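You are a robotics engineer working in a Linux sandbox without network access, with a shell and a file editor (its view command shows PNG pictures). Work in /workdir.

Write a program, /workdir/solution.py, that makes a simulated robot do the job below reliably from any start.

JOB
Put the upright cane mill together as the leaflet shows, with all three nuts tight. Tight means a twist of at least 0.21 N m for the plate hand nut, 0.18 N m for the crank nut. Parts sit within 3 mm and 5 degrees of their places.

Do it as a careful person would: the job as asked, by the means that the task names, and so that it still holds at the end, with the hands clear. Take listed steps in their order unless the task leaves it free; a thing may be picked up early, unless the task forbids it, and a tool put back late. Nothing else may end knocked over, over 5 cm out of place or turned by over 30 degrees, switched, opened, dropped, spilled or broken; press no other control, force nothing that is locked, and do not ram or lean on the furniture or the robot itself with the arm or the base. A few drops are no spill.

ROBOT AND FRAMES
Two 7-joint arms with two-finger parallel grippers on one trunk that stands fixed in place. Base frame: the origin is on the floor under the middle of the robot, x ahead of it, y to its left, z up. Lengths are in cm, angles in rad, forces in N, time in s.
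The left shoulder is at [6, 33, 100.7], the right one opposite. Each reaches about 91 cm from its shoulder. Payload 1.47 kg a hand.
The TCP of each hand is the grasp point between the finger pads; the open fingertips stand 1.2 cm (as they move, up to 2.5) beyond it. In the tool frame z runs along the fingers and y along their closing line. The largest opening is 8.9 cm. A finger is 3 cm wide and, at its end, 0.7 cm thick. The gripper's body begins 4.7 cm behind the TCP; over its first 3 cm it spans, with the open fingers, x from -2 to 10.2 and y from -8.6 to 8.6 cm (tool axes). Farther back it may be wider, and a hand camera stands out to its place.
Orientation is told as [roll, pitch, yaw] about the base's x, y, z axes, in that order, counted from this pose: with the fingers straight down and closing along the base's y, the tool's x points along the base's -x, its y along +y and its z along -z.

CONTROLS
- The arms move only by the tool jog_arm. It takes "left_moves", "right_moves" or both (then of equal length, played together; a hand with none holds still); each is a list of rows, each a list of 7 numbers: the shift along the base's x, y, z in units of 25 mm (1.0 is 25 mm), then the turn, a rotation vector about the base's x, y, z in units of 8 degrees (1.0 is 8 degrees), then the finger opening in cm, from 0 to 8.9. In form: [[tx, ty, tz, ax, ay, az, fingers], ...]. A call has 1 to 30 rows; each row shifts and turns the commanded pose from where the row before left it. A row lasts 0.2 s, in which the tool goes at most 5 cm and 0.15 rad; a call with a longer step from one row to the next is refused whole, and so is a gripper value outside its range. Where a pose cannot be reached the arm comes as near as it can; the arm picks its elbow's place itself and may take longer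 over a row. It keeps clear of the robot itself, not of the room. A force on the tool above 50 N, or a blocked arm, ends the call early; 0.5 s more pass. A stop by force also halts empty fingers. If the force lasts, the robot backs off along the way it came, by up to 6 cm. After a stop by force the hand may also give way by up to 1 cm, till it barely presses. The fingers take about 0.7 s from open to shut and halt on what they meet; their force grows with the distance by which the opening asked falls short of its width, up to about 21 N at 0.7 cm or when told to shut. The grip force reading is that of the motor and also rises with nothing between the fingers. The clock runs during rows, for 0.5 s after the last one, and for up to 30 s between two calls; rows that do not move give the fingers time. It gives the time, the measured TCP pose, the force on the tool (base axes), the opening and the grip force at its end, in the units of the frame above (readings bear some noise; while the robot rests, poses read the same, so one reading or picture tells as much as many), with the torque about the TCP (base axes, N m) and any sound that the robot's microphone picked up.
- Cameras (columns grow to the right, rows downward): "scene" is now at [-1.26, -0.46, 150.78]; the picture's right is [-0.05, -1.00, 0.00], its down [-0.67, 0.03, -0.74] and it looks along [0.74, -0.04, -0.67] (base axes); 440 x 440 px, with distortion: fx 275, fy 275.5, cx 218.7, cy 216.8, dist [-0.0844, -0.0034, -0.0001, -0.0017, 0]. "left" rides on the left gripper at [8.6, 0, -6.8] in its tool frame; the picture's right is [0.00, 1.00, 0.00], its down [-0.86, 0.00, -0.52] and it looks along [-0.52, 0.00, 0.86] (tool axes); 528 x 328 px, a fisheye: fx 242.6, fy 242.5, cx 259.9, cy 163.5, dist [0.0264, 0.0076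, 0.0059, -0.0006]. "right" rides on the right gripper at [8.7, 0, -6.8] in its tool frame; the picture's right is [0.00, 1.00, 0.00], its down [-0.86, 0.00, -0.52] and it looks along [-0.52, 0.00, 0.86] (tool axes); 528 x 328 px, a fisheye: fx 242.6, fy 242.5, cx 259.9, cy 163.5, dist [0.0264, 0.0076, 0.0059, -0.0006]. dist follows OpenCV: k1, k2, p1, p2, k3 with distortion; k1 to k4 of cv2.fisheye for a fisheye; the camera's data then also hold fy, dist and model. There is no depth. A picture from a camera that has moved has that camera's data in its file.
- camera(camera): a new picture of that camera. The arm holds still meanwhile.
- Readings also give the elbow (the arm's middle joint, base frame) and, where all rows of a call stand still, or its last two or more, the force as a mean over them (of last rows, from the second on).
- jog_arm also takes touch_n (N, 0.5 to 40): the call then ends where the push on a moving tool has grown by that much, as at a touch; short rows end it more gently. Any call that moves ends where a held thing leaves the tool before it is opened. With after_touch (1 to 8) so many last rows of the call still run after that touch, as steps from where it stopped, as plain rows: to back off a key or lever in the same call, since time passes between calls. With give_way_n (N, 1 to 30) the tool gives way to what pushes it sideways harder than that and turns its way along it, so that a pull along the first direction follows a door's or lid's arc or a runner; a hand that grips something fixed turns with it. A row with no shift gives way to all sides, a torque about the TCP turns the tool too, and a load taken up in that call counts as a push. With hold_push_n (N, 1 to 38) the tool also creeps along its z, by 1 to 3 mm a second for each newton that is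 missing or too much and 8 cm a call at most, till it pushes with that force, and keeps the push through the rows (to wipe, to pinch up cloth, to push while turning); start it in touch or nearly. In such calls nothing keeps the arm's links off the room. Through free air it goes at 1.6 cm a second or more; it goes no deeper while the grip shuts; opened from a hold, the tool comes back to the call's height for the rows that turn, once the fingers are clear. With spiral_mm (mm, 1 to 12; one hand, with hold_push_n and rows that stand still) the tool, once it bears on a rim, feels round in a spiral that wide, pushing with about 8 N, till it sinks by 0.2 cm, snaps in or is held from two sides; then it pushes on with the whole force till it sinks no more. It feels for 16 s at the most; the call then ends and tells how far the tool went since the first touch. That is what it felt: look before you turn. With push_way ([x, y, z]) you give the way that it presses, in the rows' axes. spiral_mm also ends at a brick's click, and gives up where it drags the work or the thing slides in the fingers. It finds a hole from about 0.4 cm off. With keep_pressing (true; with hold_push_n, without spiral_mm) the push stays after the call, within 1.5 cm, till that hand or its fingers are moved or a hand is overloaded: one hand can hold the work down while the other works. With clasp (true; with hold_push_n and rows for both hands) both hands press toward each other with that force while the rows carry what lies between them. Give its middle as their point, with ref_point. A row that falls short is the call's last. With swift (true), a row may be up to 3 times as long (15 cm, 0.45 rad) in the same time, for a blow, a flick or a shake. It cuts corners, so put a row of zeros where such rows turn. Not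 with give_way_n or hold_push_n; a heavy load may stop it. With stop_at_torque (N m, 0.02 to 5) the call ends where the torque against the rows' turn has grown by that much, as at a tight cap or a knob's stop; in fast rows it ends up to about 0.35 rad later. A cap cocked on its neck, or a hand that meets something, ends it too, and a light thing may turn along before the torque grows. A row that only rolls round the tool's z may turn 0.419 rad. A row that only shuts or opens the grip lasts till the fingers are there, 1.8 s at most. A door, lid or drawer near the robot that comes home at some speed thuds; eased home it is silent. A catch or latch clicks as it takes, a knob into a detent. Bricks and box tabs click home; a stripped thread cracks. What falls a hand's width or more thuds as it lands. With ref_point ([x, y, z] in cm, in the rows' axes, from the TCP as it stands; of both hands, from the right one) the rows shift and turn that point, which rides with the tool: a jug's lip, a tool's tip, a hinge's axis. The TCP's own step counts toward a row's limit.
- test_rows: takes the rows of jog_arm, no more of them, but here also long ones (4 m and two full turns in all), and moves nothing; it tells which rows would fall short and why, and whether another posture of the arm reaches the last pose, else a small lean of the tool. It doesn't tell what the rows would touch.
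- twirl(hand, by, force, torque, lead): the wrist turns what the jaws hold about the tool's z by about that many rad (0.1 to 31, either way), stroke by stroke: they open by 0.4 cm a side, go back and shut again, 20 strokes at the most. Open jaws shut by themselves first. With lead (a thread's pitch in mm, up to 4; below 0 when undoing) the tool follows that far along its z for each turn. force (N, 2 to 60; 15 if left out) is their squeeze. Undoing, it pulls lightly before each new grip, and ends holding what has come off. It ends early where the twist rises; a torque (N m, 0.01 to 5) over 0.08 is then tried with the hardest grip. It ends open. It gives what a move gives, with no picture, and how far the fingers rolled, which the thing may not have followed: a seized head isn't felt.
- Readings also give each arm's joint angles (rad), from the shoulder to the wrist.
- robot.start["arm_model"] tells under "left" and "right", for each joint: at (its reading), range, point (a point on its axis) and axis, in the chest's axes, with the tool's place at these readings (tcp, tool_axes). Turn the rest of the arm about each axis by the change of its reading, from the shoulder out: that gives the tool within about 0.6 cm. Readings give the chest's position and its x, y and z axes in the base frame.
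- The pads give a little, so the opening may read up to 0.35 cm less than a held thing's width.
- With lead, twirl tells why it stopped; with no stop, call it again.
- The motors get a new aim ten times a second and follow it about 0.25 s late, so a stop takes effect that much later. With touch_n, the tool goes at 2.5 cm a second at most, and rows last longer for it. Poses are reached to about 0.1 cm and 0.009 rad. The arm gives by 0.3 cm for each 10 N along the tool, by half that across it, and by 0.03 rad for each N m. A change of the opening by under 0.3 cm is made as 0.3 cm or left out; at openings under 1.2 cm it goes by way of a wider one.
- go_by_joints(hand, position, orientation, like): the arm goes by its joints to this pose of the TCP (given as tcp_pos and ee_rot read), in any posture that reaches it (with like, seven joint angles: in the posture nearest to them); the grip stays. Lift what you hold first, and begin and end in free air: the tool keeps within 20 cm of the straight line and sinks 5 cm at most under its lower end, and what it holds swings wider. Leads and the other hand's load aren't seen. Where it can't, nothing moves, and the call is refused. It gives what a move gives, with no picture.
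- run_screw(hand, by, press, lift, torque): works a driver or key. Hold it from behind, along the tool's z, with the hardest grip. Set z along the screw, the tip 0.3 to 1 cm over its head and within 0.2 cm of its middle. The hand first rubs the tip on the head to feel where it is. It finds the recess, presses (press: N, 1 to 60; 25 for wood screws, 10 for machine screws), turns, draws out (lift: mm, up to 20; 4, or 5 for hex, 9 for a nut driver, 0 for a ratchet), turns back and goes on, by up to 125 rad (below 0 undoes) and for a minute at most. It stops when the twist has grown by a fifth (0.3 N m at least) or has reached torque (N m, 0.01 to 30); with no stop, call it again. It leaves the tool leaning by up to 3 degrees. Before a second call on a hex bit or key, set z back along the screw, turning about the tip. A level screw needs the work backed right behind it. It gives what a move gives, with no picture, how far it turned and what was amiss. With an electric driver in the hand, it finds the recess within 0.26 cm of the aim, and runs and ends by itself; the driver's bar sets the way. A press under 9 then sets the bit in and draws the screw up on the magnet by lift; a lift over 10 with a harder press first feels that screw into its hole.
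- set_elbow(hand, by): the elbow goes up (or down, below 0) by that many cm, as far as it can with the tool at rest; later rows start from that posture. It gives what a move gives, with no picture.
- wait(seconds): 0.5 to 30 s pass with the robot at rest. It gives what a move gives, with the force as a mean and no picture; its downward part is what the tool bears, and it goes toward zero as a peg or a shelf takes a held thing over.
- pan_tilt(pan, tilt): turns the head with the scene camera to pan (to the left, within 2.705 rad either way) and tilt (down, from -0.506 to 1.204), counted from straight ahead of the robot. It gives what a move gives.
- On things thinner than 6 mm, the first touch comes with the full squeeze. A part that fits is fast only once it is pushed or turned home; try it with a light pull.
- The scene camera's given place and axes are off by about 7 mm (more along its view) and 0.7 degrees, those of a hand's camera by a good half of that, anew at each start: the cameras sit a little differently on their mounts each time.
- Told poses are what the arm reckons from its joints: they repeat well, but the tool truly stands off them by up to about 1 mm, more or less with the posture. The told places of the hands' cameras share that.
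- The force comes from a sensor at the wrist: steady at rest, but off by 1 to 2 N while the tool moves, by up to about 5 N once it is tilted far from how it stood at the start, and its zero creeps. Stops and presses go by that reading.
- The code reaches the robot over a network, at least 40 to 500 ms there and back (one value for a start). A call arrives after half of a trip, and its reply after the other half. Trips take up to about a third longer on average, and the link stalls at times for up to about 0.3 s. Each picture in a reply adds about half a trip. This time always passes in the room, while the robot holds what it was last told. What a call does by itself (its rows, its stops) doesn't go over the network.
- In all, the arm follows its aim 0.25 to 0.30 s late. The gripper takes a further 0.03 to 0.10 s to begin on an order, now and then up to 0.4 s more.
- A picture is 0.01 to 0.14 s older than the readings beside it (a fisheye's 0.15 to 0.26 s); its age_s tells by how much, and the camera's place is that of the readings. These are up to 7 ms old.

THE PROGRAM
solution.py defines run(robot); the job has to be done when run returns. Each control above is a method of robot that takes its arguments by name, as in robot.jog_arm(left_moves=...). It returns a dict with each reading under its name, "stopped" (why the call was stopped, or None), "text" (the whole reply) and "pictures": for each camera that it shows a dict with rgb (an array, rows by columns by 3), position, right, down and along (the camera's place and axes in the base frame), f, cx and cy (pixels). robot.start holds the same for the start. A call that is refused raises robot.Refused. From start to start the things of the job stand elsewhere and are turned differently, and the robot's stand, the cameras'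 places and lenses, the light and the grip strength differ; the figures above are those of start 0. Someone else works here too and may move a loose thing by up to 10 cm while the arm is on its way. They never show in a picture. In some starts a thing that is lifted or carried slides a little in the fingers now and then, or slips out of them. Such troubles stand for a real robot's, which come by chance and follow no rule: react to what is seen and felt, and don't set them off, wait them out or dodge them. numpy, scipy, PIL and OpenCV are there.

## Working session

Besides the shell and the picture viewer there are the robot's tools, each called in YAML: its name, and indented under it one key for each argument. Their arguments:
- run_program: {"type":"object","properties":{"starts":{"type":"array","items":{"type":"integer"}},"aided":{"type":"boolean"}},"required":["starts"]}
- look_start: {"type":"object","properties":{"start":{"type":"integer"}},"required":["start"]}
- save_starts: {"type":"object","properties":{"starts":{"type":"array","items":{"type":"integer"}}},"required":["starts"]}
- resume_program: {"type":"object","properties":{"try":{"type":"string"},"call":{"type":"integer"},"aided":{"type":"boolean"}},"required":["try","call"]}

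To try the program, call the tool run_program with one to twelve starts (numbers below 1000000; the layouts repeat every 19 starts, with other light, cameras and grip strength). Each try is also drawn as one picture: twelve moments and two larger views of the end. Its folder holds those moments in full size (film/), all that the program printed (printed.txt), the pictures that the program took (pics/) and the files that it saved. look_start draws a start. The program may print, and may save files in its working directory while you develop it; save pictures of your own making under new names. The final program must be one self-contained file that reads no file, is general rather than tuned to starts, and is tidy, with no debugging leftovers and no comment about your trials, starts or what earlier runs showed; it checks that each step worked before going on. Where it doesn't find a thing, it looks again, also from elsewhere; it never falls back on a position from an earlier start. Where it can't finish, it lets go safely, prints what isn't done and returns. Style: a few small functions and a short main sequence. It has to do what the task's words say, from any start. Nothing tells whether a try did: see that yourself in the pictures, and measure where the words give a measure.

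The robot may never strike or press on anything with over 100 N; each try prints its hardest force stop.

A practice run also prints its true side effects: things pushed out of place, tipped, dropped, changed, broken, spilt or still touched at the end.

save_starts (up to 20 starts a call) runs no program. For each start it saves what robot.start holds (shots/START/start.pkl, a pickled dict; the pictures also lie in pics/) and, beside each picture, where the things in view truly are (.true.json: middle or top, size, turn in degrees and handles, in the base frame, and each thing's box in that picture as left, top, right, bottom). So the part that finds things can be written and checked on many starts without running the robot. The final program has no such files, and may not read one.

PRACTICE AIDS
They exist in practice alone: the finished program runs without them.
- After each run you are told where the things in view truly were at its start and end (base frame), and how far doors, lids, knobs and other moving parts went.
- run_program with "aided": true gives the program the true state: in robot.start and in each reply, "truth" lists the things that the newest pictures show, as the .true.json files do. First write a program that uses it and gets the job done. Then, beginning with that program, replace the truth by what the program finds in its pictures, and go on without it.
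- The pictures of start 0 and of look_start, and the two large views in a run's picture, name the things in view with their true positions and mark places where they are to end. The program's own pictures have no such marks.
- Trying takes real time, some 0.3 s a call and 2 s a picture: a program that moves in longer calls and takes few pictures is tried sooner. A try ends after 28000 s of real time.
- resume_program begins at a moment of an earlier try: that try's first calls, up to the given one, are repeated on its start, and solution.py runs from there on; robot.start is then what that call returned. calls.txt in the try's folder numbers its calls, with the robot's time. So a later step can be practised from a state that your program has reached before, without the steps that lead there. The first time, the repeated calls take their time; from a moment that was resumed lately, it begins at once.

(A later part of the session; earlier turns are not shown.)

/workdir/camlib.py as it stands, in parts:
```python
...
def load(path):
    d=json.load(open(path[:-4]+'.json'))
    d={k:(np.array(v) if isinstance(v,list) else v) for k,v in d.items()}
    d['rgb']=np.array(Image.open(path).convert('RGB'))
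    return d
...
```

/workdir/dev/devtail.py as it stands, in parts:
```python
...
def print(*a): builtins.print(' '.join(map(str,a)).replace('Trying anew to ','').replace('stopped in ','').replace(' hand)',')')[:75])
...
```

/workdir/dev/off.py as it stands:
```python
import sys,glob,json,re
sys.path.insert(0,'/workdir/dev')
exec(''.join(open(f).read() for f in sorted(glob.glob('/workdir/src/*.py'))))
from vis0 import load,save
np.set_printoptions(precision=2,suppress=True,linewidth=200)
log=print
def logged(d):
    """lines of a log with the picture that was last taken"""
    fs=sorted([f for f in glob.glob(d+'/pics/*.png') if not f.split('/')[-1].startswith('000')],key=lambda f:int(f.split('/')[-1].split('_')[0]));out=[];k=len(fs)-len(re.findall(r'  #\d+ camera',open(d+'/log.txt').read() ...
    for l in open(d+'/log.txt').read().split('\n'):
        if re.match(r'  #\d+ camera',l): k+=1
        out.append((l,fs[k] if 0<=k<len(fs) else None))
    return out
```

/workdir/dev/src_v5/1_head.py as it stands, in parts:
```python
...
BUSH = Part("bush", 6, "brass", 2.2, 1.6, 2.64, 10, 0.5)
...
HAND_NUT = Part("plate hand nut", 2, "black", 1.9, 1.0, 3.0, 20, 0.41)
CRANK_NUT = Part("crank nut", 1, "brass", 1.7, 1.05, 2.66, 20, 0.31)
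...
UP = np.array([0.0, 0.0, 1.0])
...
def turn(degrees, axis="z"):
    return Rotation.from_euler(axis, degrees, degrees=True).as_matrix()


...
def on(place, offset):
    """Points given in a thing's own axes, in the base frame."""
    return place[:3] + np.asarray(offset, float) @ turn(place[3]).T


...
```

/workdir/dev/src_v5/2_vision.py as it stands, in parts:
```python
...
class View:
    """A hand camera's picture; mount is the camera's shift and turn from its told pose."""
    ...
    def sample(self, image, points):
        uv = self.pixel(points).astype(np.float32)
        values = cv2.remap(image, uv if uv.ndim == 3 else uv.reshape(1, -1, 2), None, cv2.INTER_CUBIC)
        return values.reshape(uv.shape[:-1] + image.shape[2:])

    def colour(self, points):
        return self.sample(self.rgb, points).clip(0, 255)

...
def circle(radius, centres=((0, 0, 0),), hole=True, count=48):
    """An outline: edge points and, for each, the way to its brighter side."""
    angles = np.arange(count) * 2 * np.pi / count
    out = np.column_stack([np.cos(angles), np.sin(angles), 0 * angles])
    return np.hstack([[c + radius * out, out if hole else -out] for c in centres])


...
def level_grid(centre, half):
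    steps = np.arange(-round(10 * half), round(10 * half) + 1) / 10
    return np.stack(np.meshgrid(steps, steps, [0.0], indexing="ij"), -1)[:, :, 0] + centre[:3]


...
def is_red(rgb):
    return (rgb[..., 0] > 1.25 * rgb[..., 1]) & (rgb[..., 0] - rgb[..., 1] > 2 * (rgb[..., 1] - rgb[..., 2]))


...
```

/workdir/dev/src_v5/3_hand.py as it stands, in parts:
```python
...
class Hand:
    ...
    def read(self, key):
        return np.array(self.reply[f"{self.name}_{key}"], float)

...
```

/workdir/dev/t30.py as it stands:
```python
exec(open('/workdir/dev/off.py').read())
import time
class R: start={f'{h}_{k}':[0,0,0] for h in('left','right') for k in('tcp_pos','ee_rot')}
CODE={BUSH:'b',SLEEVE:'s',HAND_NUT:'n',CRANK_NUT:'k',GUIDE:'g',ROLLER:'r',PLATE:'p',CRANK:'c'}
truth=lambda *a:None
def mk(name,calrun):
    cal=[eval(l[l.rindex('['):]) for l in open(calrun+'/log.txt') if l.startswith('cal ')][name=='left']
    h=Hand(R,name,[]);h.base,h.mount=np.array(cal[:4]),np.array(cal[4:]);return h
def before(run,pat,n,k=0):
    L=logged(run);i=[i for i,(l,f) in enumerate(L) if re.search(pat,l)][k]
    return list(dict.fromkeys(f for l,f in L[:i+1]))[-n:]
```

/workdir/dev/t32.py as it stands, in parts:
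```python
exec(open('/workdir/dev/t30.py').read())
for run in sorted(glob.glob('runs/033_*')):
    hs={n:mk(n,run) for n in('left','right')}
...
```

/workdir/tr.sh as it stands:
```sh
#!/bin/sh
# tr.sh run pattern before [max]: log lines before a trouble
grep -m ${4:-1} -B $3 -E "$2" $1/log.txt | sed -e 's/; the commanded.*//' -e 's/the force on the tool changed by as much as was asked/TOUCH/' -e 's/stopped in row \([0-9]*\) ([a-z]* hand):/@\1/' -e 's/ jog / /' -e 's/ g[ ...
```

```bash
cd /workdir && grep -nE "^(STEP|TROUBLE|near|hints|shift|bore|all there|TRUTH|survey|grasp)" runs/033_start55/log.txt | cut -c1-180 | grep -v "STEP .* 0 " | awk '/TROUBLE/{p=1} p' | head -120
```

```text
339:TROUBLE stopped in row 3 (right hand): the held thing left the tool; the commanded pose is now the measured one 270
340:STEP spacer sleeve 1 270
382:hints [(0.85, [64.0, -38.0, 75.0, 42.0]), (0.84, [64.0, -38.0, 75.0, 42.0]), (0.8, [64.0, -38.0, 75.0, 42.0]), (0.79, [64.0, -38.0, 75.0, 42.0])]
392:near [ 64.21 -37.82  75.13  42.  ] 74.02536969606278 [(0.8, [64.3, -37.7, 75.1, 42.0])]
393:TRUTH spacer sleeve [64.4, -37.7, 75.0] -48.0 90 [73.6, 76.5]
394:shift [ 64.31 -37.72  74.63] 42.0 0 0.9757023395741236
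399:grasp spacer sleeve [ 64.31 -37.72  74.03] 42.0 [0.   0.   3.06]
415:near [ 55.58   0.99  74.03 160.  ] 74.02536969606278 [(0.77, [55.7, 0.9, 75.1, 162.0])]
416:TRUTH spacer sleeve [55.7, 0.9, 75.0] -110.0 90 [73.6, 76.5]
421:grasp spacer sleeve [59.49 -0.35 75.13] 162.0 [-2.55  0.    4.58]
438:near [ 55.58   0.99  74.03 160.  ] 76.3253696960628 []
439:TRUTH spacer sleeve [55.8, 0.9, 78.0] 157.0 180 [74.0, 82.0]
449:survey 2 bbbcknns bbbcknnss
456:grasp spacer sleeve [55.88  0.9  74.03] 0.0 [-2.12  0.    8.3 ]
464:TRUTH spacer sleeve [69.9, 4.8, 94.0] 178.0 180 [90.0, 98.0]
476:TRUTH spacer sleeve [70.0, 4.8, 81.4] 176.0 180 [77.4, 85.4]
490:survey 3 bbbcknns bbbcknns
497:grasp spacer sleeve [ 58.93 -45.19  74.03] 0.0 [-2.06  0.    8.29]
505:TRUTH spacer sleeve [69.9, -10.9, 94.0] -77.0 0 [90.0, 98.0]
517:TRUTH spacer sleeve [69.9, -10.8, 81.4] -72.0 0 [77.4, 85.4]
527:survey 1 p p
535:grasp top plate [59.65 23.86 73.97] -108.0570607490879 [-0.66 -3.5   4.08]
543:TRUTH mill top plate [69.0, -3.1, 94.6] -90.0 0 [93.1, 96.2]
559:TRUTH mill top plate [69.0, -3.1, 86.9] -90.0 0 [85.4, 88.4]
569:survey 1 bbbcknn bbbcknn
576:grasp bush [57.95 -9.71 74.03] 60.0 [-0.34  0.    4.03]
584:TRUTH brass bush [70.6, -2.9, 77.3] -74.0 0 [76.2, 78.4]
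585:TRUTH brass bush [70.6, -3.0, 94.3] -173.0 0 [93.2, 95.4]
596:TRUTH brass bush [70.6, -2.9, 77.3] -74.0 0 [76.2, 78.4]
597:TRUTH brass bush [70.6, -3.0, 86.3] -174.0 0 [85.2, 87.4]
605:survey 1 bbcknn bbcknn
612:grasp bush [ 60.34 -29.54  74.03] -80.0 [-0.3  0.   4.1]
620:TRUTH brass bush [67.4, -6.9, 77.3] -73.0 0 [76.2, 78.4]
621:TRUTH brass bush [67.3, -6.9, 90.6] 48.0 1 [89.5, 91.7]
631:TRUTH brass bush [67.4, -6.9, 77.3] -73.0 0 [76.2, 78.4]
632:TRUTH brass bush [67.4, -6.9, 86.3] 47.0 0 [85.2, 87.4]
640:survey 1 bcknn bcknn
647:grasp bush [ 60.48 -33.91  74.03] 0.0 [-0.28  0.    4.1 ]
653:TROUBLE stopped in row 5 (right hand): the held thing left the tool; the commanded pose is now the measured one 521
654:STEP bush 1 521
661:TRUTH brass bush [67.4, 0.9, 77.3] -110.0 0 [76.2, 78.4]
666:TRUTH brass bush [67.4, 0.9, 77.3] -110.0 0 [76.2, 78.4]
671:TRUTH brass bush [67.4, 0.9, 77.3] -110.0 0 [76.2, 78.4]
699:hints [(0.83, [55.0, 1.0, 75.0, 324.0]), (0.8, [54.0, 1.0, 75.0, 180.0]), (0.8, [55.0, 0.0, 75.0, 270.0])]
709:near [ 54.59   0.72  75.31 324.  ] 74.02536969606278 [(0.71, [54.1, 1.4, 75.3, 114.0])]
710:TRUTH brass bush [54.3, 0.9, 75.1] 130.0 180 [74.0, 76.2]
711:bore [-0.03 -0.22 -0.  ]
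716:grasp bush [55.82  0.46 74.78] 160.0 [-0.53  0.    3.31]
733:near [ 55.58   0.99  74.03 160.  ] 74.02536969606278 [(0.78, [53.1, 1.8, 75.3, 252.0])]
734:TRUTH brass bush [53.1, 2.2, 75.1] 152.0 69 [73.2, 77.1]
735:shift [53.08  1.79 74.63] 72.0 0 1.32
740:grasp bush [53.08  1.79 74.03] 72.0 [-0.02 -0.    3.1 ]
756:near [ 55.58   0.99  74.03 160.  ] 74.02536969606278 [(0.74, [55.5, 1.4, 75.3, 180.0])]
757:TRUTH brass bush [55.9, 1.5, 75.1] 57.0 69 [73.2, 77.1]
758:bore [-1.06 -0.25 -0.  ]
759:shift [55.85  1.34 74.63] 13.466068764982879 20 1.4663348280875428
764:grasp bush [55.85  1.34 74.03] 13.466068764982879 [-0.21 -0.    3.06]
779:near [ 55.58   0.99  74.03 160.  ] 74.02536969606278 [(0.66, [55.7, 0.4, 75.3, 270.0])]
780:TRUTH brass bush [55.8, 1.0, 75.3] -20.0 90 [73.6, 77.0]
781:shift [55.68  0.39 74.63] -90.0 0 1.275
786:grasp bush [55.68  0.39 74.03] -90.0 [0.01 0.   3.15]
788:TROUBLE stopped in row 7 (right hand): the held thing left the tool; the commanded pose is now the measured one 630
789:STEP bush 2 630
796:TRUTH brass bush [67.4, 0.9, 77.3] -110.0 0 [76.2, 78.4]
801:TRUTH brass bush [67.4, 0.9, 77.3] -110.0 0 [76.2, 78.4]
806:TRUTH brass bush [67.4, 0.9, 77.3] -110.0 0 [76.2, 78.4]
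834:hints [(0.79, [57.0, 1.0, 75.0, 0.0]), (0.75, [56.0, 1.0, 75.0, 234.0]), (0.7, [57.0, 1.0, 75.0, 0.0])]
844:near [56.54  0.65 75.31  0.  ] 74.02536969606278 [(0.76, [56.5, 0.8, 75.3, 0.0])]
845:TRUTH brass bush [56.3, 0.9, 75.1] 17.0 69 [73.2, 77.1]
846:shift [56.54  0.75 74.63] 0.0 20 0.7648914492012772
851:grasp bush [56.54  0.75 74.03] 0.0 [-0.37  0.    3.27]
867:near [ 55.58   0.99  74.03 160.  ] 74.02536969606278 [(0.65, [55.5, 0.9, 75.3, 180.0])]
868:TRUTH brass bush [55.8, 1.0, 75.3] 160.0 90 [73.6, 77.0]
869:shift [55.83  0.89 74.63] 0.0 20 0.7810760195488995
874:grasp bush [55.48  0.89 74.03] 0.0 [-0.53 -0.    2.93]
889:near [ 55.58   0.99  74.03 160.  ] 74.02536969606278 [(0.66, [55.7, 0.9, 75.3, 180.0])]
890:TRUTH brass bush [56.0, 0.9, 75.3] 161.0 90 [73.6, 77.0]
891:shift [56.03  0.89 74.63] 0.0 20 0.7312770279615004
896:grasp bush [55.68  0.89 74.03] 0.0 [-0.57  0.    2.96]
911:near [ 55.58   0.99  74.03 160.  ] 74.02536969606278 [(0.66, [55.9, 0.9, 75.3, 180.0])]
912:TRUTH brass bush [56.2, 0.9, 75.3] 160.0 90 [73.6, 77.0]
913:shift [55.88  0.89 74.63] 0.0 20 0.8018427190184056
918:grasp bush [55.88  0.89 74.03] 0.0 [-0.23  0.    3.06]
933:near [ 55.58   0.99  74.03 160.  ] 74.02536969606278 [(0.66, [55.9, 0.8, 75.3, 180.0])]
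934:TRUTH brass bush [56.2, 0.8, 75.3] 160.0 90 [73.6, 77.0]
935:shift [55.53  0.79 74.63] 0.0 20 0.8013694380371753
940:grasp bush [55.88  0.79 74.03] 0.0 [ 0.09 -0.    3.21]
955:near [ 55.58   0.99  74.03 160.  ] 74.02536969606278 [(0.65, [55.9, 0.8, 75.3, 180.0])]
956:TRUTH brass bush [56.3, 0.8, 75.3] 163.0 90 [73.6, 77.0]
957:shift [56.23  0.79 74.63] 0.0 20 0.8487902955012465
962:grasp bush [55.88  0.79 74.03] 0.0 [-0.61  0.    2.96]
977:near [ 55.58   0.99  74.03 160.  ] 74.02536969606278 [(0.66, [55.7, 0.9, 75.3, 180.0])]
978:TRUTH brass bush [56.1, 0.9, 75.3] 161.0 90 [73.6, 77.0]
979:shift [55.68  0.89 74.63] 0.0 20 0.7036787304723585
984:grasp bush [55.68  0.89 74.03] 0.0 [-0.2   0.    3.09]
999:near [ 55.58   0.99  74.03 160.  ] 74.02536969606278 [(0.64, [55.7, 0.8, 75.3, 180.0])]
1000:TRUTH brass bush [56.1, 0.9, 75.3] 161.0 90 [73.6, 77.0]
1001:shift [55.68  0.79 74.63] 0.0 20 0.8019753439241539
1006:grasp bush [55.68  0.79 74.03] 0.0 [-0.18  0.    3.05]
1021:near [ 55.58   0.99  74.03 160.  ] 74.02536969606278 [(0.63, [55.8, 0.8, 75.3, 180.0])]
1022:TRUTH brass bush [56.2, 0.9, 75.3] 161.0 90 [73.6, 77.0]
1050:survey 8 cknn cknns
1051:TROUBLE no bush is to be seen 849
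1052:STEP bush 3 849
1058:TRUTH brass bush [67.4, 0.9, 77.3] -110.0 0 [76.2, 78.4]
1063:TRUTH brass bush [67.4, 0.9, 77.3] -110.0 0 [76.2, 78.4]
1068:TRUTH brass bush [67.4, 0.9, 77.3] -110.0 0 [76.2, 78.4]
1096:hints [(0.74, [56.0, 1.0, 75.0, 72.0]), (0.74, [56.0, 1.0, 75.0, 180.0]), (0.73, [56.0, 1.0, 75.0, 90.0])]
1106:near [56.28  1.38 75.31 72.  ] 74.02536969606278 [(0.67, [55.9, 0.9, 75.3, 180.0])]
1107:TRUTH brass bush [56.2, 0.9, 75.3] 161.0 90 [73.6, 77.0]
1108:shift [55.88  0.88 74.63] 0.0 20 0.7039977673218256
1113:grasp bush [55.88  0.88 74.03] 0.0 [-0.22  0.    3.07]
1128:near [ 55.58   0.99  74.03 160.  ] 74.02536969606278 [(0.64, [56.0, 0.8, 75.3, 180.0])]
1129:TRUTH brass bush [56.3, 0.8, 75.3] 160.0 90 [73.6, 77.0]
1130:shift [55.98  0.79 74.63] 0.0 20 0.717146785673982
1135:grasp bush [55.98  0.79 74.03] 0.0 [-0.24  0.    3.03]
1150:near [ 55.58   0.99  74.03 160.  ] 74.02536969606278 [(0.68, [55.9, 1.4, 75.3, 90.0])]
1151:TRUTH brass bush [55.9, 0.9, 75.3] 161.0 90 [73.6, 77.0]
1152:shift [55.88  1.39 74.63] 90.0 0 0.732902268061089
1157:grasp bush [55.88  1.39 74.03] 90.0 [ 0.01 -0.    3.06]
```

```bash
cd /workdir && cat > dev/t33.py <<'EOF'
exec(open('/workdir/dev/t30.py').read())
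import pickle
cases=[]
for run in sorted(glob.glob('runs/033_*')):
    hs={n:mk(n,run) for n in('left','right')}
    L=logged(run)
    for i,(l,f) in enumerate(L):
        if l.startswith('near'):
            m=re.match(r'TRUTH (.*) \[(.*)\] (\S+) (\d+) \[',L[i+1][0])
            step=[x for x,_ in L[:i] if x.startswith('STEP')][-1]
            fs=list(dict.fromkeys(f for l,f in L[:i+1]))[-3:]
            h=hs[fs[0][:-4].split('_')[-1]]
            cases.append(dict(run=run,step=step,line=l,truth=m and (m[1],eval(m[2]),float(m[3]),int(m[4])),pics=[load(f) for f in fs],mount=h.mount,base=h.base,hand=h.name))
pickle.dump(cases,open('dev/keep/near033.pkl','wb'))
ims=[];last=None
for k,c in enumerate(cases):
    if c['truth'] and 'bush' in c['truth'][0]:
        key=(c['run'],round(c['truth'][2]/8),c['truth'][3])
        if key==last: continue
        last=key
        v=View(c['pics'][2],c['mount']);p=np.array(c['truth'][1])
        s=np.arange(-100,100)/40;grid=np.stack(np.meshgrid(-s,-s,[0.],indexing='ij'),-1)[:,:,0]+p
        a=v.colour(grid).astype(np.uint8).copy()
        est=re.search(r'\[\(([\d.]+), \[(.*?)\]',c['line'])
        if est:
            e=np.array(eval(est[2]));q=on(e,[[0,0,0],[1.5,0,0]]);uv=((p-q)[:,[1,0]]*40+100).astype(int)
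            cv2.arrowedLine(a,tuple(uv[0].tolist()),tuple(uv[1].tolist()),(255,0,0),1)
        cv2.putText(a,f"{k} {c['run'][-2:]} y{c['truth'][2]:.0f} t{c['truth'][3]}",(2,14),0,.5,(255,255,255))
        ims.append(a)
print(len(cases),len(ims))
while len(ims)%6: ims.append(ims[0]*0)
cv2.imwrite('m.png',np.vstack([np.hstack(ims[i:i+6]) for i in range(0,len(ims),6)])[...,::-1])
EOF
python3 dev/t33.py
```

```text
68 15
```

View /workdir/m.png

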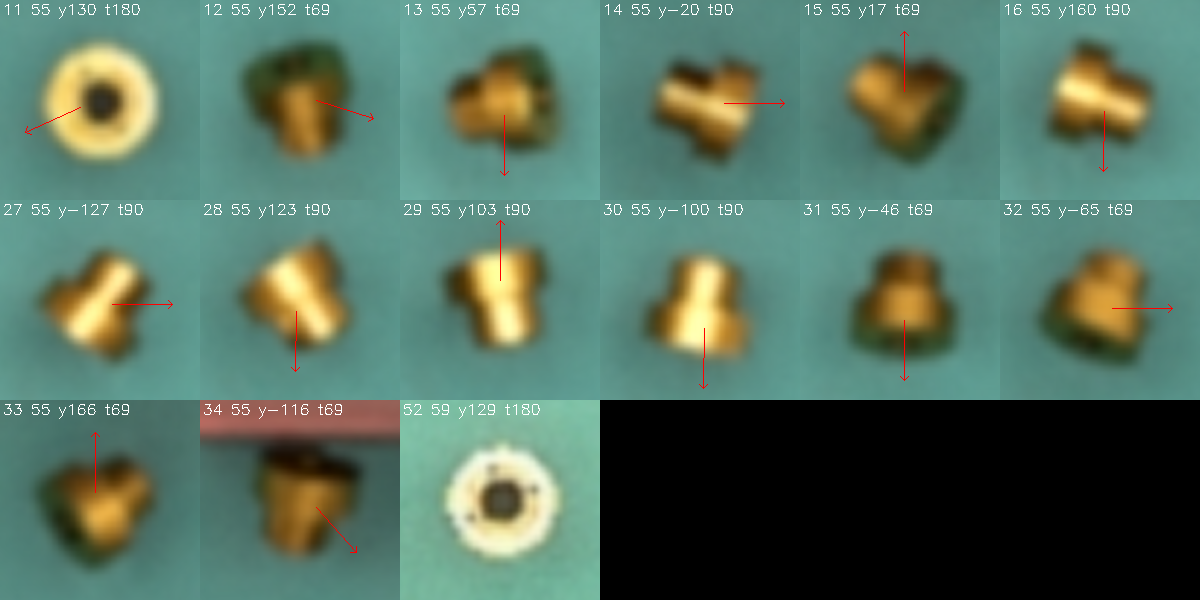

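```bash
cd /workdir && cat drops.py; for r in runs/025_* runs/027_* runs/033_*; do echo -n "$r: "; awk '/^STEP/{s=$2" "$3} /^TROUBLE.*(left the tool|slipped)/{printf "%s; ", s}' $r/log.txt; echo; done; python3 - <<'EOF'
import pickle,collections
c=pickle.load(open('/workdir/dev/keep/near033.pkl','rb'))
print(collections.Counter((x['run'][-2:],x['step'].split()[1:-2].__str__(),x['truth'] and x['truth'][3]) for x in c))
EOF
```

```text
import sys,re,glob
for d in sys.argv[1:]:
    L=open(d+'/log.txt').read().split('\n');tg=0;g=''
    for i,l in enumerate(L):
        if l.startswith('grasp'):
            g=l[6:18];tg=float(re.search(r' t([\d.]+)',L[i-1]).group(1));p0=re.search(r'\[(.*?)\]',L[i-1]).group(1)
        if 'left the tool' in l and l.startswith('  #'):
            t=float(re.search(r' t([\d.]+)',l).group(1));prev=[x for x in L[:i] if ' t' in x and x.startswith('  #')][-1]
            print(d[-2:],l.split()[0],g,'dt%.1f'%(t-tg),'from',p0,'| prev',re.search(r'\[(.*?)\]',prev).group(1),'| at',re.search(r'\[(.*?)\]',l).group(1),re.findall(r'sound.*',l))
            for m in L[i:i+25]:
                if m.startswith('STEP'): break
                if m.startswith('TRUTH') and g[:4] in m: print('      ',m[6:])
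runs/025_start29: plate hand; 
runs/025_start32: 
runs/025_start35: bush 0; 
runs/025_start37: bush 0; bush 6; roller 0; roller 0; roller 1; 
runs/025_start40: bush 0; 
runs/025_start41: roller 0; spacer sleeve; bush 0; crank nut; crank nut; 
runs/027_start29: 
runs/027_start35: 
runs/027_start37: plate hand; 
runs/027_start40: bush 1; spacer sleeve; spacer sleeve; spacer sleeve; 
runs/027_start41: bush 0; spacer sleeve; spacer sleeve; spacer sleeve; 
runs/027_start44: 
runs/027_start46: 
runs/027_start47: 
runs/027_start49: bush 0; 
runs/027_start50: spacer sleeve; 
runs/027_start52: 
runs/027_start53: 
runs/033_start29: roller 0; bush 0; 
runs/033_start37: 
runs/033_start40: bush 0; plate hand; 
runs/033_start41: bush 0; 
runs/033_start44: 
runs/033_start50: spacer sleeve; 
runs/033_start54: 
runs/033_start55: spacer sleeve; bush 0; bush 1; bush 3; bush 4; bush 5; 
runs/033_start56: 
runs/033_start57: spacer sleeve; plate hand; 
runs/033_start58: cane guide; spacer sleeve; top plate; bush 0; 
runs/033_start59: bush 0; 
Counter({('55', "['bush']", 90): 16, ('55', "['bush']", 69): 12, ('59', "['bush']", 180): 12, ('59', "['bush']", None): 4, ('29', "['roller']", 85): 3, ('50', "['spacer', 'sleeve']", 90): 2, ('55', "['spacer', 'sleeve']", 90): 2, ('57', "['plate', 'hand', 'nut']", 90): 2, ('58', "['cane', 'guide']", 90): 2, ('58', "['spacer', 'sleeve']", 90): 2, ('58', "['crank']", 86): 2, ('29', "['roller']", 86): 1, ('29', "['roller']", None): 1, ('50', "['spacer', 'sleeve']", 0): 1, ('55', "['spacer', 'sleeve']", 180): 1, ('55', "['bush']", 180): 1, ('57', "['plate', 'hand', 'nut']", 0): 1, ('58', "['cane', 'guide']", None): 1, ('58', "['spacer', 'sleeve']", 0): 1, ('58', "['crank']", 0): 1})
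```

```bash
cd /workdir && cat > dev/t34.py <<'EOF'
exec(open('/workdir/dev/t30.py').read())
import pickle
SH={BUSH:[(-.5,.5,1.32),(-1.7,-.5,.9)],HAND_NUT:[(-.6,.6,1.45),(-1.3,-.6,.7)],CRANK_NUT:[(-.55,.55,1.3),(-1.15,-.55,.62)]}
def other(v):
    rgb=cv2.GaussianBlur(v.rgb,(0,0),.6);t=rgb[...,2]-rgb[...,0]
    c=cv2.morphologyEx(cv2.GaussianBlur(t,(0,0),1.5),cv2.MORPH_CLOSE,np.ones((35,35)))
    return np.float32((t<0.4*np.maximum(c,20))&~is_red(rgb))
def resting(views,ring,ground):
    grid=level_grid(ground+UP,4.5)
    masks=[v.sample(other(v),grid).clip(0,1) for v in views]
    res=[]
    for yaw,slope in [*itertools.product(range(0,360,10),(0,21,45)),(0,-90),(0,90)]:
        rims=np.array([circle(r,[lo*UP,hi*UP],count=16)[0] for lo,hi,r in SH[ring]])@(turn(yaw)@turn(90-slope,'y')).T
        lift=-rims[...,2].min();score=0
        for v,m in zip(views,masks):
            sight=(v.eye-ground-UP);flat=rims[...,:2]-(rims[...,2:]+lift-1)*sight[:2]/sight[2]
            k=np.zeros((61,61),np.uint8)
            for f in flat: cv2.fillConvexPoly(k,cv2.convexHull(np.int32(16*(10*f[:,::-1]+30))),1,shift=4)
            score=score+cv2.filter2D(2*m-1,-1,np.float32(k))/len(views)/600
        i=np.unravel_index(score.argmax(),score.shape)
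        res.append((score.max(),slope,np.array([*grid[i][:2],ground[2]+lift,yaw])))
    res.sort(key=lambda r:-r[0])
    return res,masks
ims=[];last=None
for k,c in enumerate(pickle.load(open('dev/keep/near033.pkl','rb'))):
    if c['truth'] and ('bush' in c['truth'][0] or 'nut' in c['truth'][0]):
        key=(c['run'],round(c['truth'][2]/8),c['truth'][3])
        if key==last: continue
        last=key;ring=BUSH if 'bush' in c['truth'][0] else HAND_NUT
        vs=[View(p,c['mount']) for p in c['pics']];v=vs[2];p=np.array(c['truth'][1])
        t=time.time();res,masks=resting(vs,ring,np.array([*p[:2],c['base'][2]-3.4]))
        print(k,c['truth'][3],[(round(float(s),2),sl,int(e[3])) for s,sl,e in res[:4]],round(time.time()-t,2))
        s=np.arange(-100,100)/40;grid=np.stack(np.meshgrid(-s,-s,[0.],indexing='ij'),-1)[:,:,0]+p
        a=v.colour(grid).astype(np.uint8).copy()
        m=np.uint8(v.sample(other(v),grid)>.5);a[m>cv2.erode(m,np.ones((3,3)))]=(0,0,255)
        e=res[0][2];q=on(e,[[0,0,0],[1.5,0,0]]);uv=((p-q)[:,[1,0]]*40+100).astype(int)
        cv2.arrowedLine(a,tuple(uv[0].tolist()),tuple(uv[1].tolist()),(255,0,0),1)
        cv2.putText(a,f"{k} {c['run'][-2:]} t{c['truth'][3]} est{90-res[0][1]}",(2,14),0,.5,(255,255,255))
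        ims.append(a)
while len(ims)%6: ims.append(ims[0]*0)
cv2.imwrite('m.png',np.vstack([np.hstack(ims[i:i+6]) for i in range(0,len(ims),6)])[...,::-1])
EOF
python3 dev/t34.py
```

```text
11 180 [(1.13, 45, 190), (1.13, 45, 220), (1.13, 45, 210), (1.13, 45, 160)] 0.48
12 69 [(1.0, 21, 10), (1.0, 21, 20), (0.96, 21, 0), (0.93, 21, 30)] 0.46
13 69 [(1.01, 21, 280), (0.98, 21, 270), (0.97, 21, 290), (0.93, 21, 260)] 0.49
14 90 [(0.97, 0, 250), (0.97, 45, 250), (0.97, 45, 240), (0.97, 21, 250)] 0.56
15 69 [(1.03, 21, 240), (1.0, 21, 250), (0.99, 21, 230), (0.96, 45, 240)] 0.55
16 90 [(0.96, 0, 70), (0.94, 90, 0), (0.94, 45, 80), (0.94, 45, 70)] 0.57
27 90 [(0.93, 21, 150), (0.93, 21, 140), (0.93, 45, 150), (0.92, 0, 140)] 0.55
28 90 [(0.99, 45, 270), (0.98, 45, 280), (0.97, 45, 260), (0.97, 21, 150)] 0.55
29 90 [(0.98, 21, 10), (0.97, 21, 20), (0.97, 21, 0), (0.96, 45, 0)] 0.55
30 90 [(1.0, 21, 170), (0.99, 21, 180), (0.97, 21, 160), (0.95, 45, 40)] 0.57
31 69 [(1.02, 21, 180), (1.02, 21, 170), (0.98, 21, 160), (0.97, 21, 190)] 0.49
32 69 [(1.05, 21, 160), (1.04, 21, 150), (0.99, 45, 150), (0.99, 21, 170)] 0.53
33 69 [(1.04, 21, 130), (1.03, 21, 120), (1.02, 45, 120), (1.01, 45, 130)] 0.49
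34 69 [(1.11, 45, 340), (1.11, 45, 350), (1.09, 45, 0), (1.07, 45, 330)] 0.41
40 90 [(0.84, 0, 290), (0.84, 0, 280), (0.81, 0, 270), (0.79, 0, 300)] 0.45
41 90 [(0.66, 0, 160), (0.63, 0, 170), (0.62, 0, 150), (0.55, 0, 180)] 0.43
42 0 [(1.17, 45, 180), (1.17, 45, 160), (1.16, 45, 150), (1.16, 90, 0)] 0.38
52 180 [(1.07, -90, 0), (1.06, 45, 280), (1.06, 45, 250), (1.06, 21, 200)] 0.39
```

View /workdir/m.png

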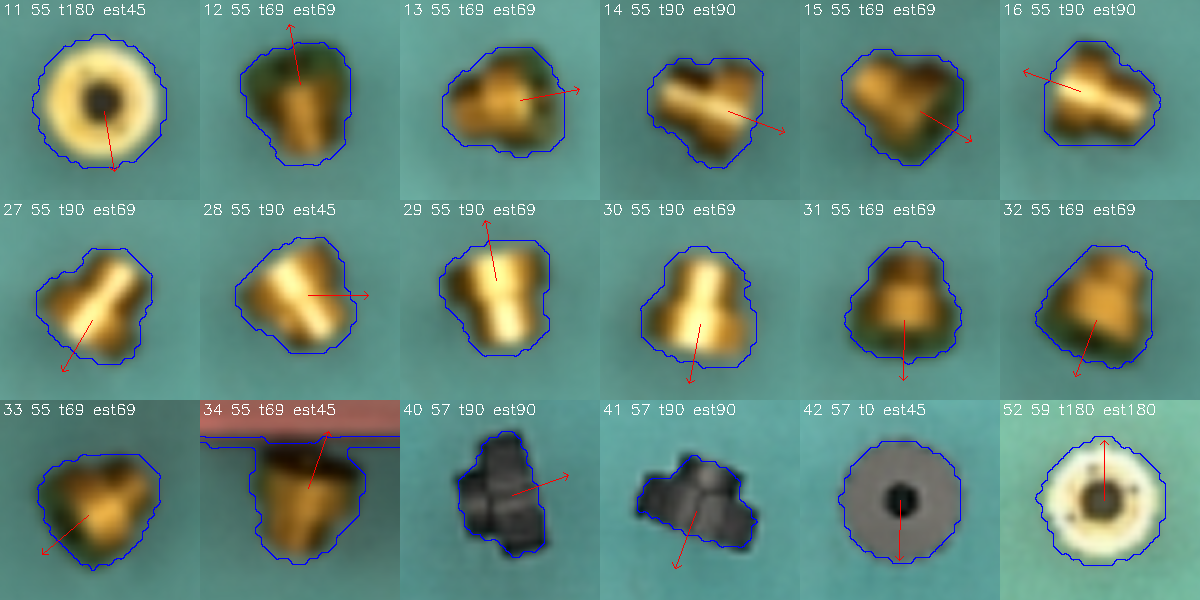

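```bash
cd /workdir && python3 - <<'EOF'
s=open('dev/t34.py').read()
s=s.replace("masks=[v.sample(other(v),grid).clip(0,1) for v in views]","masks=[cut(v,grid) for v in views]")
s=s.replace("def resting(","""def cut(v,grid):
    rgb=v.colour(grid);rough=np.float32(v.sample(other(v),grid)>.5)
    inside,outside=cv2.erode(rough,np.ones((5,5))),cv2.erode(1-rough,np.ones((3,3)))
    d=[np.linalg.norm(rgb-cv2.GaussianBlur(rgb*m[...,None],(0,0),2)/(cv2.GaussianBlur(m,(0,0),2)[...,None]+1e-9),axis=2) for m in(inside,outside)]
    return np.maximum(inside,(1-outside)*(d[0]<d[1]))
def resting(""")
s=s.replace("m=np.uint8(v.sample(other(v),grid)>.5)","m=np.uint8(cv2.resize(masks[2][::-1,::-1][20:70,20:70],(200,200))>.5)")
open('dev/t34.py','w').write(s)
EOF
python3 dev/t34.py
```

```text
11 180 [(1.0, -90, 0), (0.91, 45, 90), (0.91, 45, 100), (0.91, 21, 270)] 0.57
12 69 [(0.85, 21, 20), (0.84, 21, 10), (0.82, 0, 20), (0.81, 0, 10)] 0.57
13 69 [(0.84, 21, 280), (0.81, 21, 290), (0.81, 21, 270), (0.79, 0, 280)] 0.54
14 90 [(0.84, 0, 250), (0.8, 0, 260), (0.8, 0, 240), (0.78, 0, 0)] 0.55
15 69 [(0.85, 21, 240), (0.82, 21, 250), (0.82, 21, 230), (0.82, 0, 240)] 0.53
16 90 [(0.85, 0, 70), (0.82, 0, 60), (0.81, 0, 80), (0.79, 90, 0)] 0.53
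27 90 [(0.84, 0, 140), (0.82, 0, 150), (0.76, 0, 130), (0.75, 90, 0)] 0.55
28 90 [(0.83, 0, 30), (0.82, 0, 40), (0.78, 0, 20), (0.76, 90, 0)] 0.54
29 90 [(0.81, 0, 10), (0.79, 0, 20), (0.73, 0, 0), (0.72, 21, 10)] 0.52
30 90 [(0.82, 0, 170), (0.76, 0, 180), (0.76, 0, 160), (0.7, 0, 50)] 0.54
31 69 [(0.86, 21, 180), (0.85, 21, 170), (0.84, 0, 180), (0.83, 0, 170)] 0.53
32 69 [(0.88, 21, 160), (0.88, 21, 150), (0.86, 0, 150), (0.85, 0, 160)] 0.52
33 69 [(0.86, 21, 130), (0.86, 21, 120), (0.81, 21, 110), (0.81, 0, 120)] 0.51
34 69 [(1.0, 21, 350), (1.0, 45, 350), (0.99, 21, 340), (0.98, 45, 340)] 0.52
40 90 [(0.94, 0, 280), (0.92, 0, 290), (0.87, 0, 270), (0.83, 0, 300)] 0.51
41 90 [(0.79, 0, 160), (0.75, 0, 170), (0.73, 0, 150), (0.64, 0, 180)] 0.51
42 0 [(1.25, 90, 0), (1.24, 45, 200), (1.24, 45, 260), (1.24, 45, 160)] 0.51
52 180 [(0.98, -90, 0), (0.81, 21, 260), (0.8, 21, 270), (0.8, 21, 130)] 0.52
```

View /workdir/m.png

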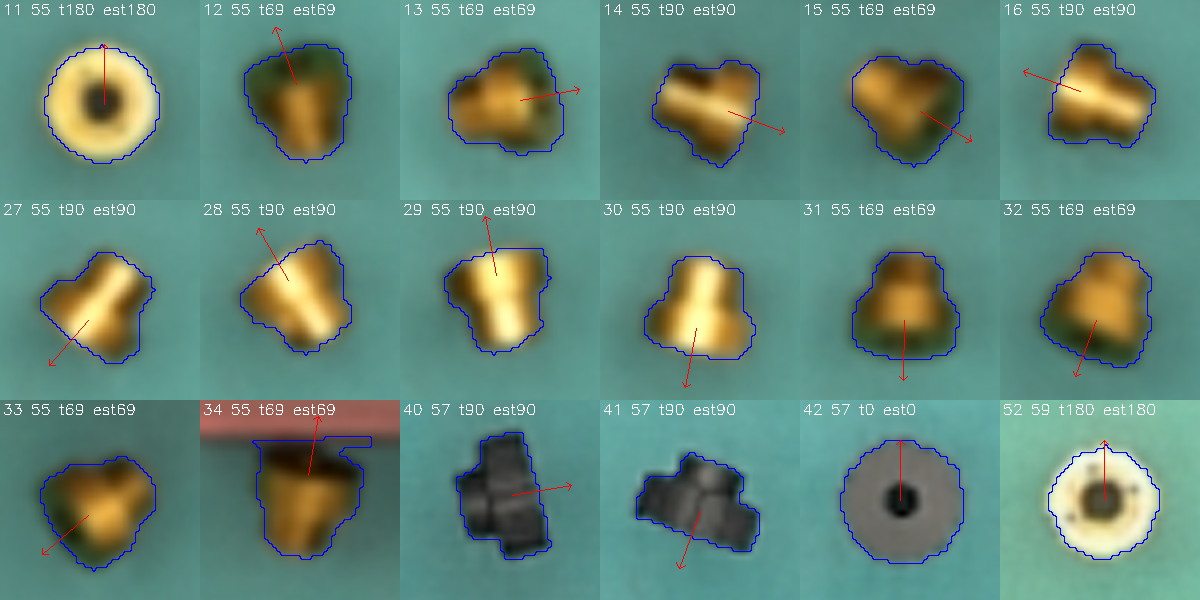

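```bash
cd /workdir && for s in 37 40 50 56; do echo == $s; grep -m1 -A14 "^STEP crank 0" runs/033_start$s/log.txt | tail -7 | cut -c1-260; done; ls shots | head -30; python3 - <<'EOF'
import json,glob
for d in sorted(glob.glob('/workdir/shots/*'),key=lambda d:int(d.split('/')[-1])):
    f=glob.glob(d+'/pics/*scene*.true.json')
    if not f: continue
    t=json.load(open(f[0]));t=t['things'] if isinstance(t,dict) else t
    print(d.split('/')[-1],[(x['centre'],x['yaw']) for x in t if 'crank' in x['name']],[(x['centre'][:2],x['yaw']) for x in t if 'top plate' in x['name']])
EOF
```

```text
== 37
  #767 go_ r t1720.9 [72.81 -11.12 99.69] [0.0 0.347 3.138] F[0.9 1.1 0.9] T[-0.16 0.17 -0.06] w8.89 g0.2  q [0.489, 0.572, -0.201, 1.288, -0.009, 0.962, 0.346]
  #768 jog r t1723.4 [73.1 -10.2 87.42] [-0.063 0.37 -3.14] F[-6.2 2.6 30.5] T[1.32 0.68 0.33] w8.93 g0.1 
  #769 jog r t1724.9 [73.24 -10.27 87.47] [-0.072 0.374 -3.131] F[0.7 -0.4 3.1] T[-0.1 0.16 -0.02] w8.93 g0.2  stops so far: 1, the hardest at 59 N stopped in row 4 (right hand): the force on the tool passed its limit at 59 N (the readings are from after the s
TROUBLE stopped in row 4 (right hand): the force on the tool passed its limit at 59 N (the readings are from after the stop); the commanded pose is now the measured one 769
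STEP crank 1 769
  #770 jog r t1726.4 [73.27 -10.21 87.61] [-0.04 0.386 -3.122] F[-1.0 1.1 4.4] T[-0.03 0.24 0.01] w8.96 g1.3  stops so far: 1, the hardest at 59 N
  #771 jog r t1729.5 [73.36 -10.01 99.58] [0.03 0.38 -3.096] F[0.9 1.0 0.9] T[-0.14 0.16 -0.06] w8.89 g0.2  stops so far: 1, the hardest at 59 N
== 40
  #850 go_ r t1697.3 [72.39 -14.8 99.84] [0.002 0.351 3.14] F[-1.7 -0.2 0.2] T[0.09 -0.26 0.0] w8.87 g0.1  q [0.323, 0.497, -0.035, 1.395, -0.106, 0.916, 0.347]
  #851 jog r t1699.6 [73.41 -14.67 86.9] [-0.037 0.367 3.109] F[12.7 2.8 18.0] T[0.8 0.3 -0.69] w8.87 g0.1 
  #852 jog r t1701.4 [73.48 -14.73 86.46] [-0.045 0.346 3.082] F[0.0 -2.5 1.9] T[0.06 -0.26 -0.1] w8.87 g0.1  stops so far: 1 stopped in row 3 (right hand): the arm was blocked (hand on something outside); the commanded pose is now the measured one
TROUBLE stopped in row 3 (right hand): the arm was blocked (hand on something outside); the commanded pose is now the measured one 852
STEP crank 1 852
  #853 jog r t1702.7 [73.48 -14.56 86.6] [-0.031 0.361 3.105] F[-1.8 0.0 -0.1] T[0.06 -0.28 -0.01] w8.87 g0.0  stops so far: 1
  #854 jog r t1704.8 [73.48 -14.43 100.08] [0.016 0.36 3.119] F[-1.9 -0.1 -0.1] T[0.07 -0.3 0.01] w8.87 g0.1  stops so far: 1
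== 50
  #899 go_ r t2029.9 [71.8 -12.86 99.89] [0.0 0.345 3.14] F[-0.1 -0.8 0.1] T[0.14 0.02 0.03] w8.88 g0.1  q [0.483, 0.51, -0.211, 1.384, -0.005, 0.929, 0.321]
  #900 jog r t2032.3 [72.12 -11.59 87.37] [-0.052 0.377 3.14] F[-5.1 6.4 28.2] T[1.25 0.41 0.26] w8.83 g0.1 
  #901 jog r t2033.9 [72.37 -11.18 87.28] [-0.054 0.372 3.133] F[-0.4 -3.0 5.2] T[0.21 0.14 0.08] w8.76 g0.0  stops so far: 1, the hardest at 53 N stopped in row 4 (right hand): the force on the tool passed its limit at 53 N (the readings are from after the st
TROUBLE stopped in row 4 (right hand): the force on the tool passed its limit at 53 N (the readings are from after the stop); the commanded pose is now the measured one 901
STEP crank 1 901
  #902 jog r t2035.8 [72.4 -11.34 87.48] [-0.047 0.379 3.136] F[-1.1 -2.5 3.7] T[0.23 0.07 0.09] w8.83 g0.1  stops so far: 1, the hardest at 53 N
  #903 jog r t2038.8 [72.34 -10.94 99.43] [0.021 0.351 -3.133] F[0.3 -0.8 0.0] T[0.13 0.05 0.04] w8.88 g0.0  stops so far: 1, the hardest at 53 N
== 56
  #741 go_ r t1507.2 [72.82 -11.17 99.77] [0.0 0.349 3.138] F[-0.3 0.5 -0.5] T[-0.08 -0.09 -0.01] w8.89 g0.1  q [0.475, 0.567, -0.182, 1.293, -0.021, 0.956, 0.349]
  #742 jog r t1509.4 [73.14 -9.97 87.36] [-0.056 0.373 3.136] F[-5.0 7.0 26.6] T[0.98 0.27 0.18] w8.89 g0.2 
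  #743 jog r t1510.9 [73.39 -9.47 87.23] [-0.059 0.374 3.135] F[-1.0 -2.1 4.0] T[0.02 -0.07 0.04] w8.75 g0.1  stops so far: 1, the hardest at 53 N stopped in row 4 (right hand): the force on the tool passed its limit at 53 N (the readings are from after the st
TROUBLE stopped in row 4 (right hand): the force on the tool passed its limit at 53 N (the readings are from after the stop); the commanded pose is now the measured one 743
STEP crank 1 743
  #744 jog r t1512.7 [73.45 -9.54 87.4] [-0.054 0.379 3.14] F[-1.1 -1.0 2.7] T[-0.03 -0.05 0.01] w8.86 g0.1  stops so far: 1, the hardest at 53 N
  #745 jog r t1515.7 [73.34 -9.14 99.49] [0.021 0.377 -3.117] F[-0.5 0.9 -0.8] T[-0.14 -0.14 -0.03] w8.89 g0.0  stops so far: 1, the hardest at 53 N
0
1
10
11
12
13
14
15
16
17
18
2
3
4
5
6
7
8
9
0 [([77.0, -21.6, 76.7], -121.0)] [([60.7, 27.4], -92.0)]
1 [([79.9, -26.6, 76.7], -98.0)] [([60.1, 24.0], -94.0)]
2 [([79.9, -18.1, 76.7], -61.0)] [([55.9, 24.5], -84.0)]
3 [([76.1, -23.3, 76.7], -101.0)] [([59.1, 19.6], -83.0)]
4 [([76.7, -31.3, 76.7], -83.0)] [([58.3, 24.5], -92.0)]
5 [([75.3, -26.9, 76.7], -81.0)] [([56.7, 20.2], -90.0)]
6 [([82.7, -28.6, 76.7], -78.0)] [([58.9, 18.2], -66.0)]
7 [([78.7, -27.7, 76.7], -106.0)] [([60.1, 24.9], -99.0)]
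8 [([76.6, -27.5, 76.7], -82.0)] [([61.0, 25.1], -80.0)]
9 [([76.7, -26.6, 76.7], -92.0)] [([56.1, 19.6], -91.0)]
10 [([83.0, -26.4, 76.7], -80.0)] [([58.1, 26.1], -101.0)]
11 [([82.4, -16.7, 76.7], -65.0)] [([57.0, 20.3], -84.0)]
12 [([77.4, -16.8, 76.7], -91.0)] [([55.8, 16.2], -98.0)]
13 [([76.1, -25.6, 76.7], -98.0)] [([60.8, 25.0], -98.0)]
14 [([83.3, -26.8, 76.7], -90.0)] [([57.4, 25.8], -92.0)]
15 [([80.3, -29.2, 76.7], -71.0)] [([59.3, 21.5], -110.0)]
16 [([85.5, -25.3, 76.7], -104.0)] [([58.2, 26.8], -70.0)]
17 [([75.9, -23.1, 76.7], -81.0)] [([58.1, 24.4], -108.0)]
18 [([78.3, -14.8, 76.7], -94.0)] [([60.8, 23.3], -96.0)]
```

```bash
cd /workdir && ./tr.sh runs/033_start29 "TROUBLE the roller is not" 9 2 200; echo; ./tr.sh runs/033_start37 "TROUBLE the top plate is not" 8 1 200; grep -A30 "TROUBLE the top plate is not" runs/033_start37/log.txt | grep -E "closer|TRUTH"
```

```text
  #319 go_ l t608.6 [51.63 1.12 99.44] [0.003 0.541 -3.14] F[0.8 0.8 -0.1] w8.84  q [0.991, 0.017, -0.293, 2.101, -0.552, 0.667, 1.075]
  #320 l t609.8 [51.67 1.03 99.45] [0.002 0.541 -3.14] F[0.6 0.4 0.0] w8.84 
  #321 camera left
near [  55.62    1.02   73.92 -160.  ] 73.92409046310435 [(0.86, [55.7, 1.0, 76.1, 198.0])]
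TRUTH side roller [55.1, 0.8, 76.5] -89.0 86 [72.8, 80.1]
  #322 go_ l t629.3 [54.89 0.71 99.26] [0.003 -0.7 0.312] F[-0.1 0.1 -0.1] w8.84  q [0.888, 0.168, -0.136, 1.934, -0.817, 0.852, -1.573]
  #323 l t632.1 [54.86 0.76 81.79] [-0.004 -0.698 0.317] F[0.3 0.6 -0.4] w5.96 
  #324 l t635.0 [54.9 0.79 77.32] [-0.004 -0.698 0.317] F[0.6 0.5 -0.2] w5.96 {'touch_n': 6}
  #325 l t636.4 [54.9 0.74 77.29] [-0.002 -0.698 0.316] F[0.9 0.6 0.0] w4.95 
TROUBLE the roller is not between the fingers 325
--
  #370 go_ l t734.9 [51.98 0.79 99.36] [0.0 0.539 -3.14] F[0.4 0.6 -0.5] w8.89  q [0.805, 0.035, -0.103, 2.08, -0.553, 0.675, 1.079]
  #371 l t736.9 [51.95 0.94 99.51] [0.002 0.541 -3.14] F[0.7 0.3 0.4] w8.89 
  #372 camera left
near [ 55.92   0.88  76.12 198.  ] 73.92409046310435 [(0.87, [55.7, 1.0, 76.1, 198.0])]
TRUTH side roller [55.1, 0.7, 76.5] -91.0 85 [72.9, 80.2]
  #373 go_ l t755.7 [54.89 0.7 99.17] [0.0 -0.702 0.311] F[0.3 0.7 -0.1] w8.89  q [0.726, 0.164, 0.035, 1.937, -0.85, 0.862, -1.553]
  #374 l t758.0 [54.89 0.74 81.78] [0.0 -0.702 0.312] F[0.6 0.5 -0.1] w6.01 
  #375 l t760.8 [54.86 0.74 77.28] [0.0 -0.7 0.311] F[0.4 0.5 -0.5] w6.01 {'touch_n': 6}
  #376 l t762.2 [54.86 0.74 77.25] [0.002 -0.7 0.311] F[0.8 0.7 -0.2] w4.95 
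TROUBLE the roller is not between the fingers 376

survey 1 p p
  #330 go_ l t660.9 [62.95 28.81 99.73] [-0.004 0.351 1.47] F[0.1 0.2 -0.1] w8.89  q [-0.258, 0.37, 0.244, 1.511, 0.269, 1.321, -1.773]
  #331 l t663.4 [62.98 28.84 84.3] [0.0 0.351 1.478] F[0.2 0.2 0.1] w8.89 
  #332 camera left
closer top plate [62.48 23.14 75.03 -5.41] 0.01 1.0
  #333 l t666.4 [59.03 24.35 81.36] [-0.002 0.351 1.478] F[0.2 0.1 -0.2] w2.99 
  #334 l t669.1 [59.07 24.28 78.06] [-0.002 0.351 1.478] F[0.1 0.0 0.2] w2.99 {'touch_n': 6}
  #335 l t670.8 [59.07 24.28 78.07] [-0.002 0.351 1.478] F[0.1 0.0 0.1] w0.0 
TROUBLE the top plate is not between the fingers 335
closer top plate [63.15 32.29 75.03 -4.17] 0.01 1.0
```

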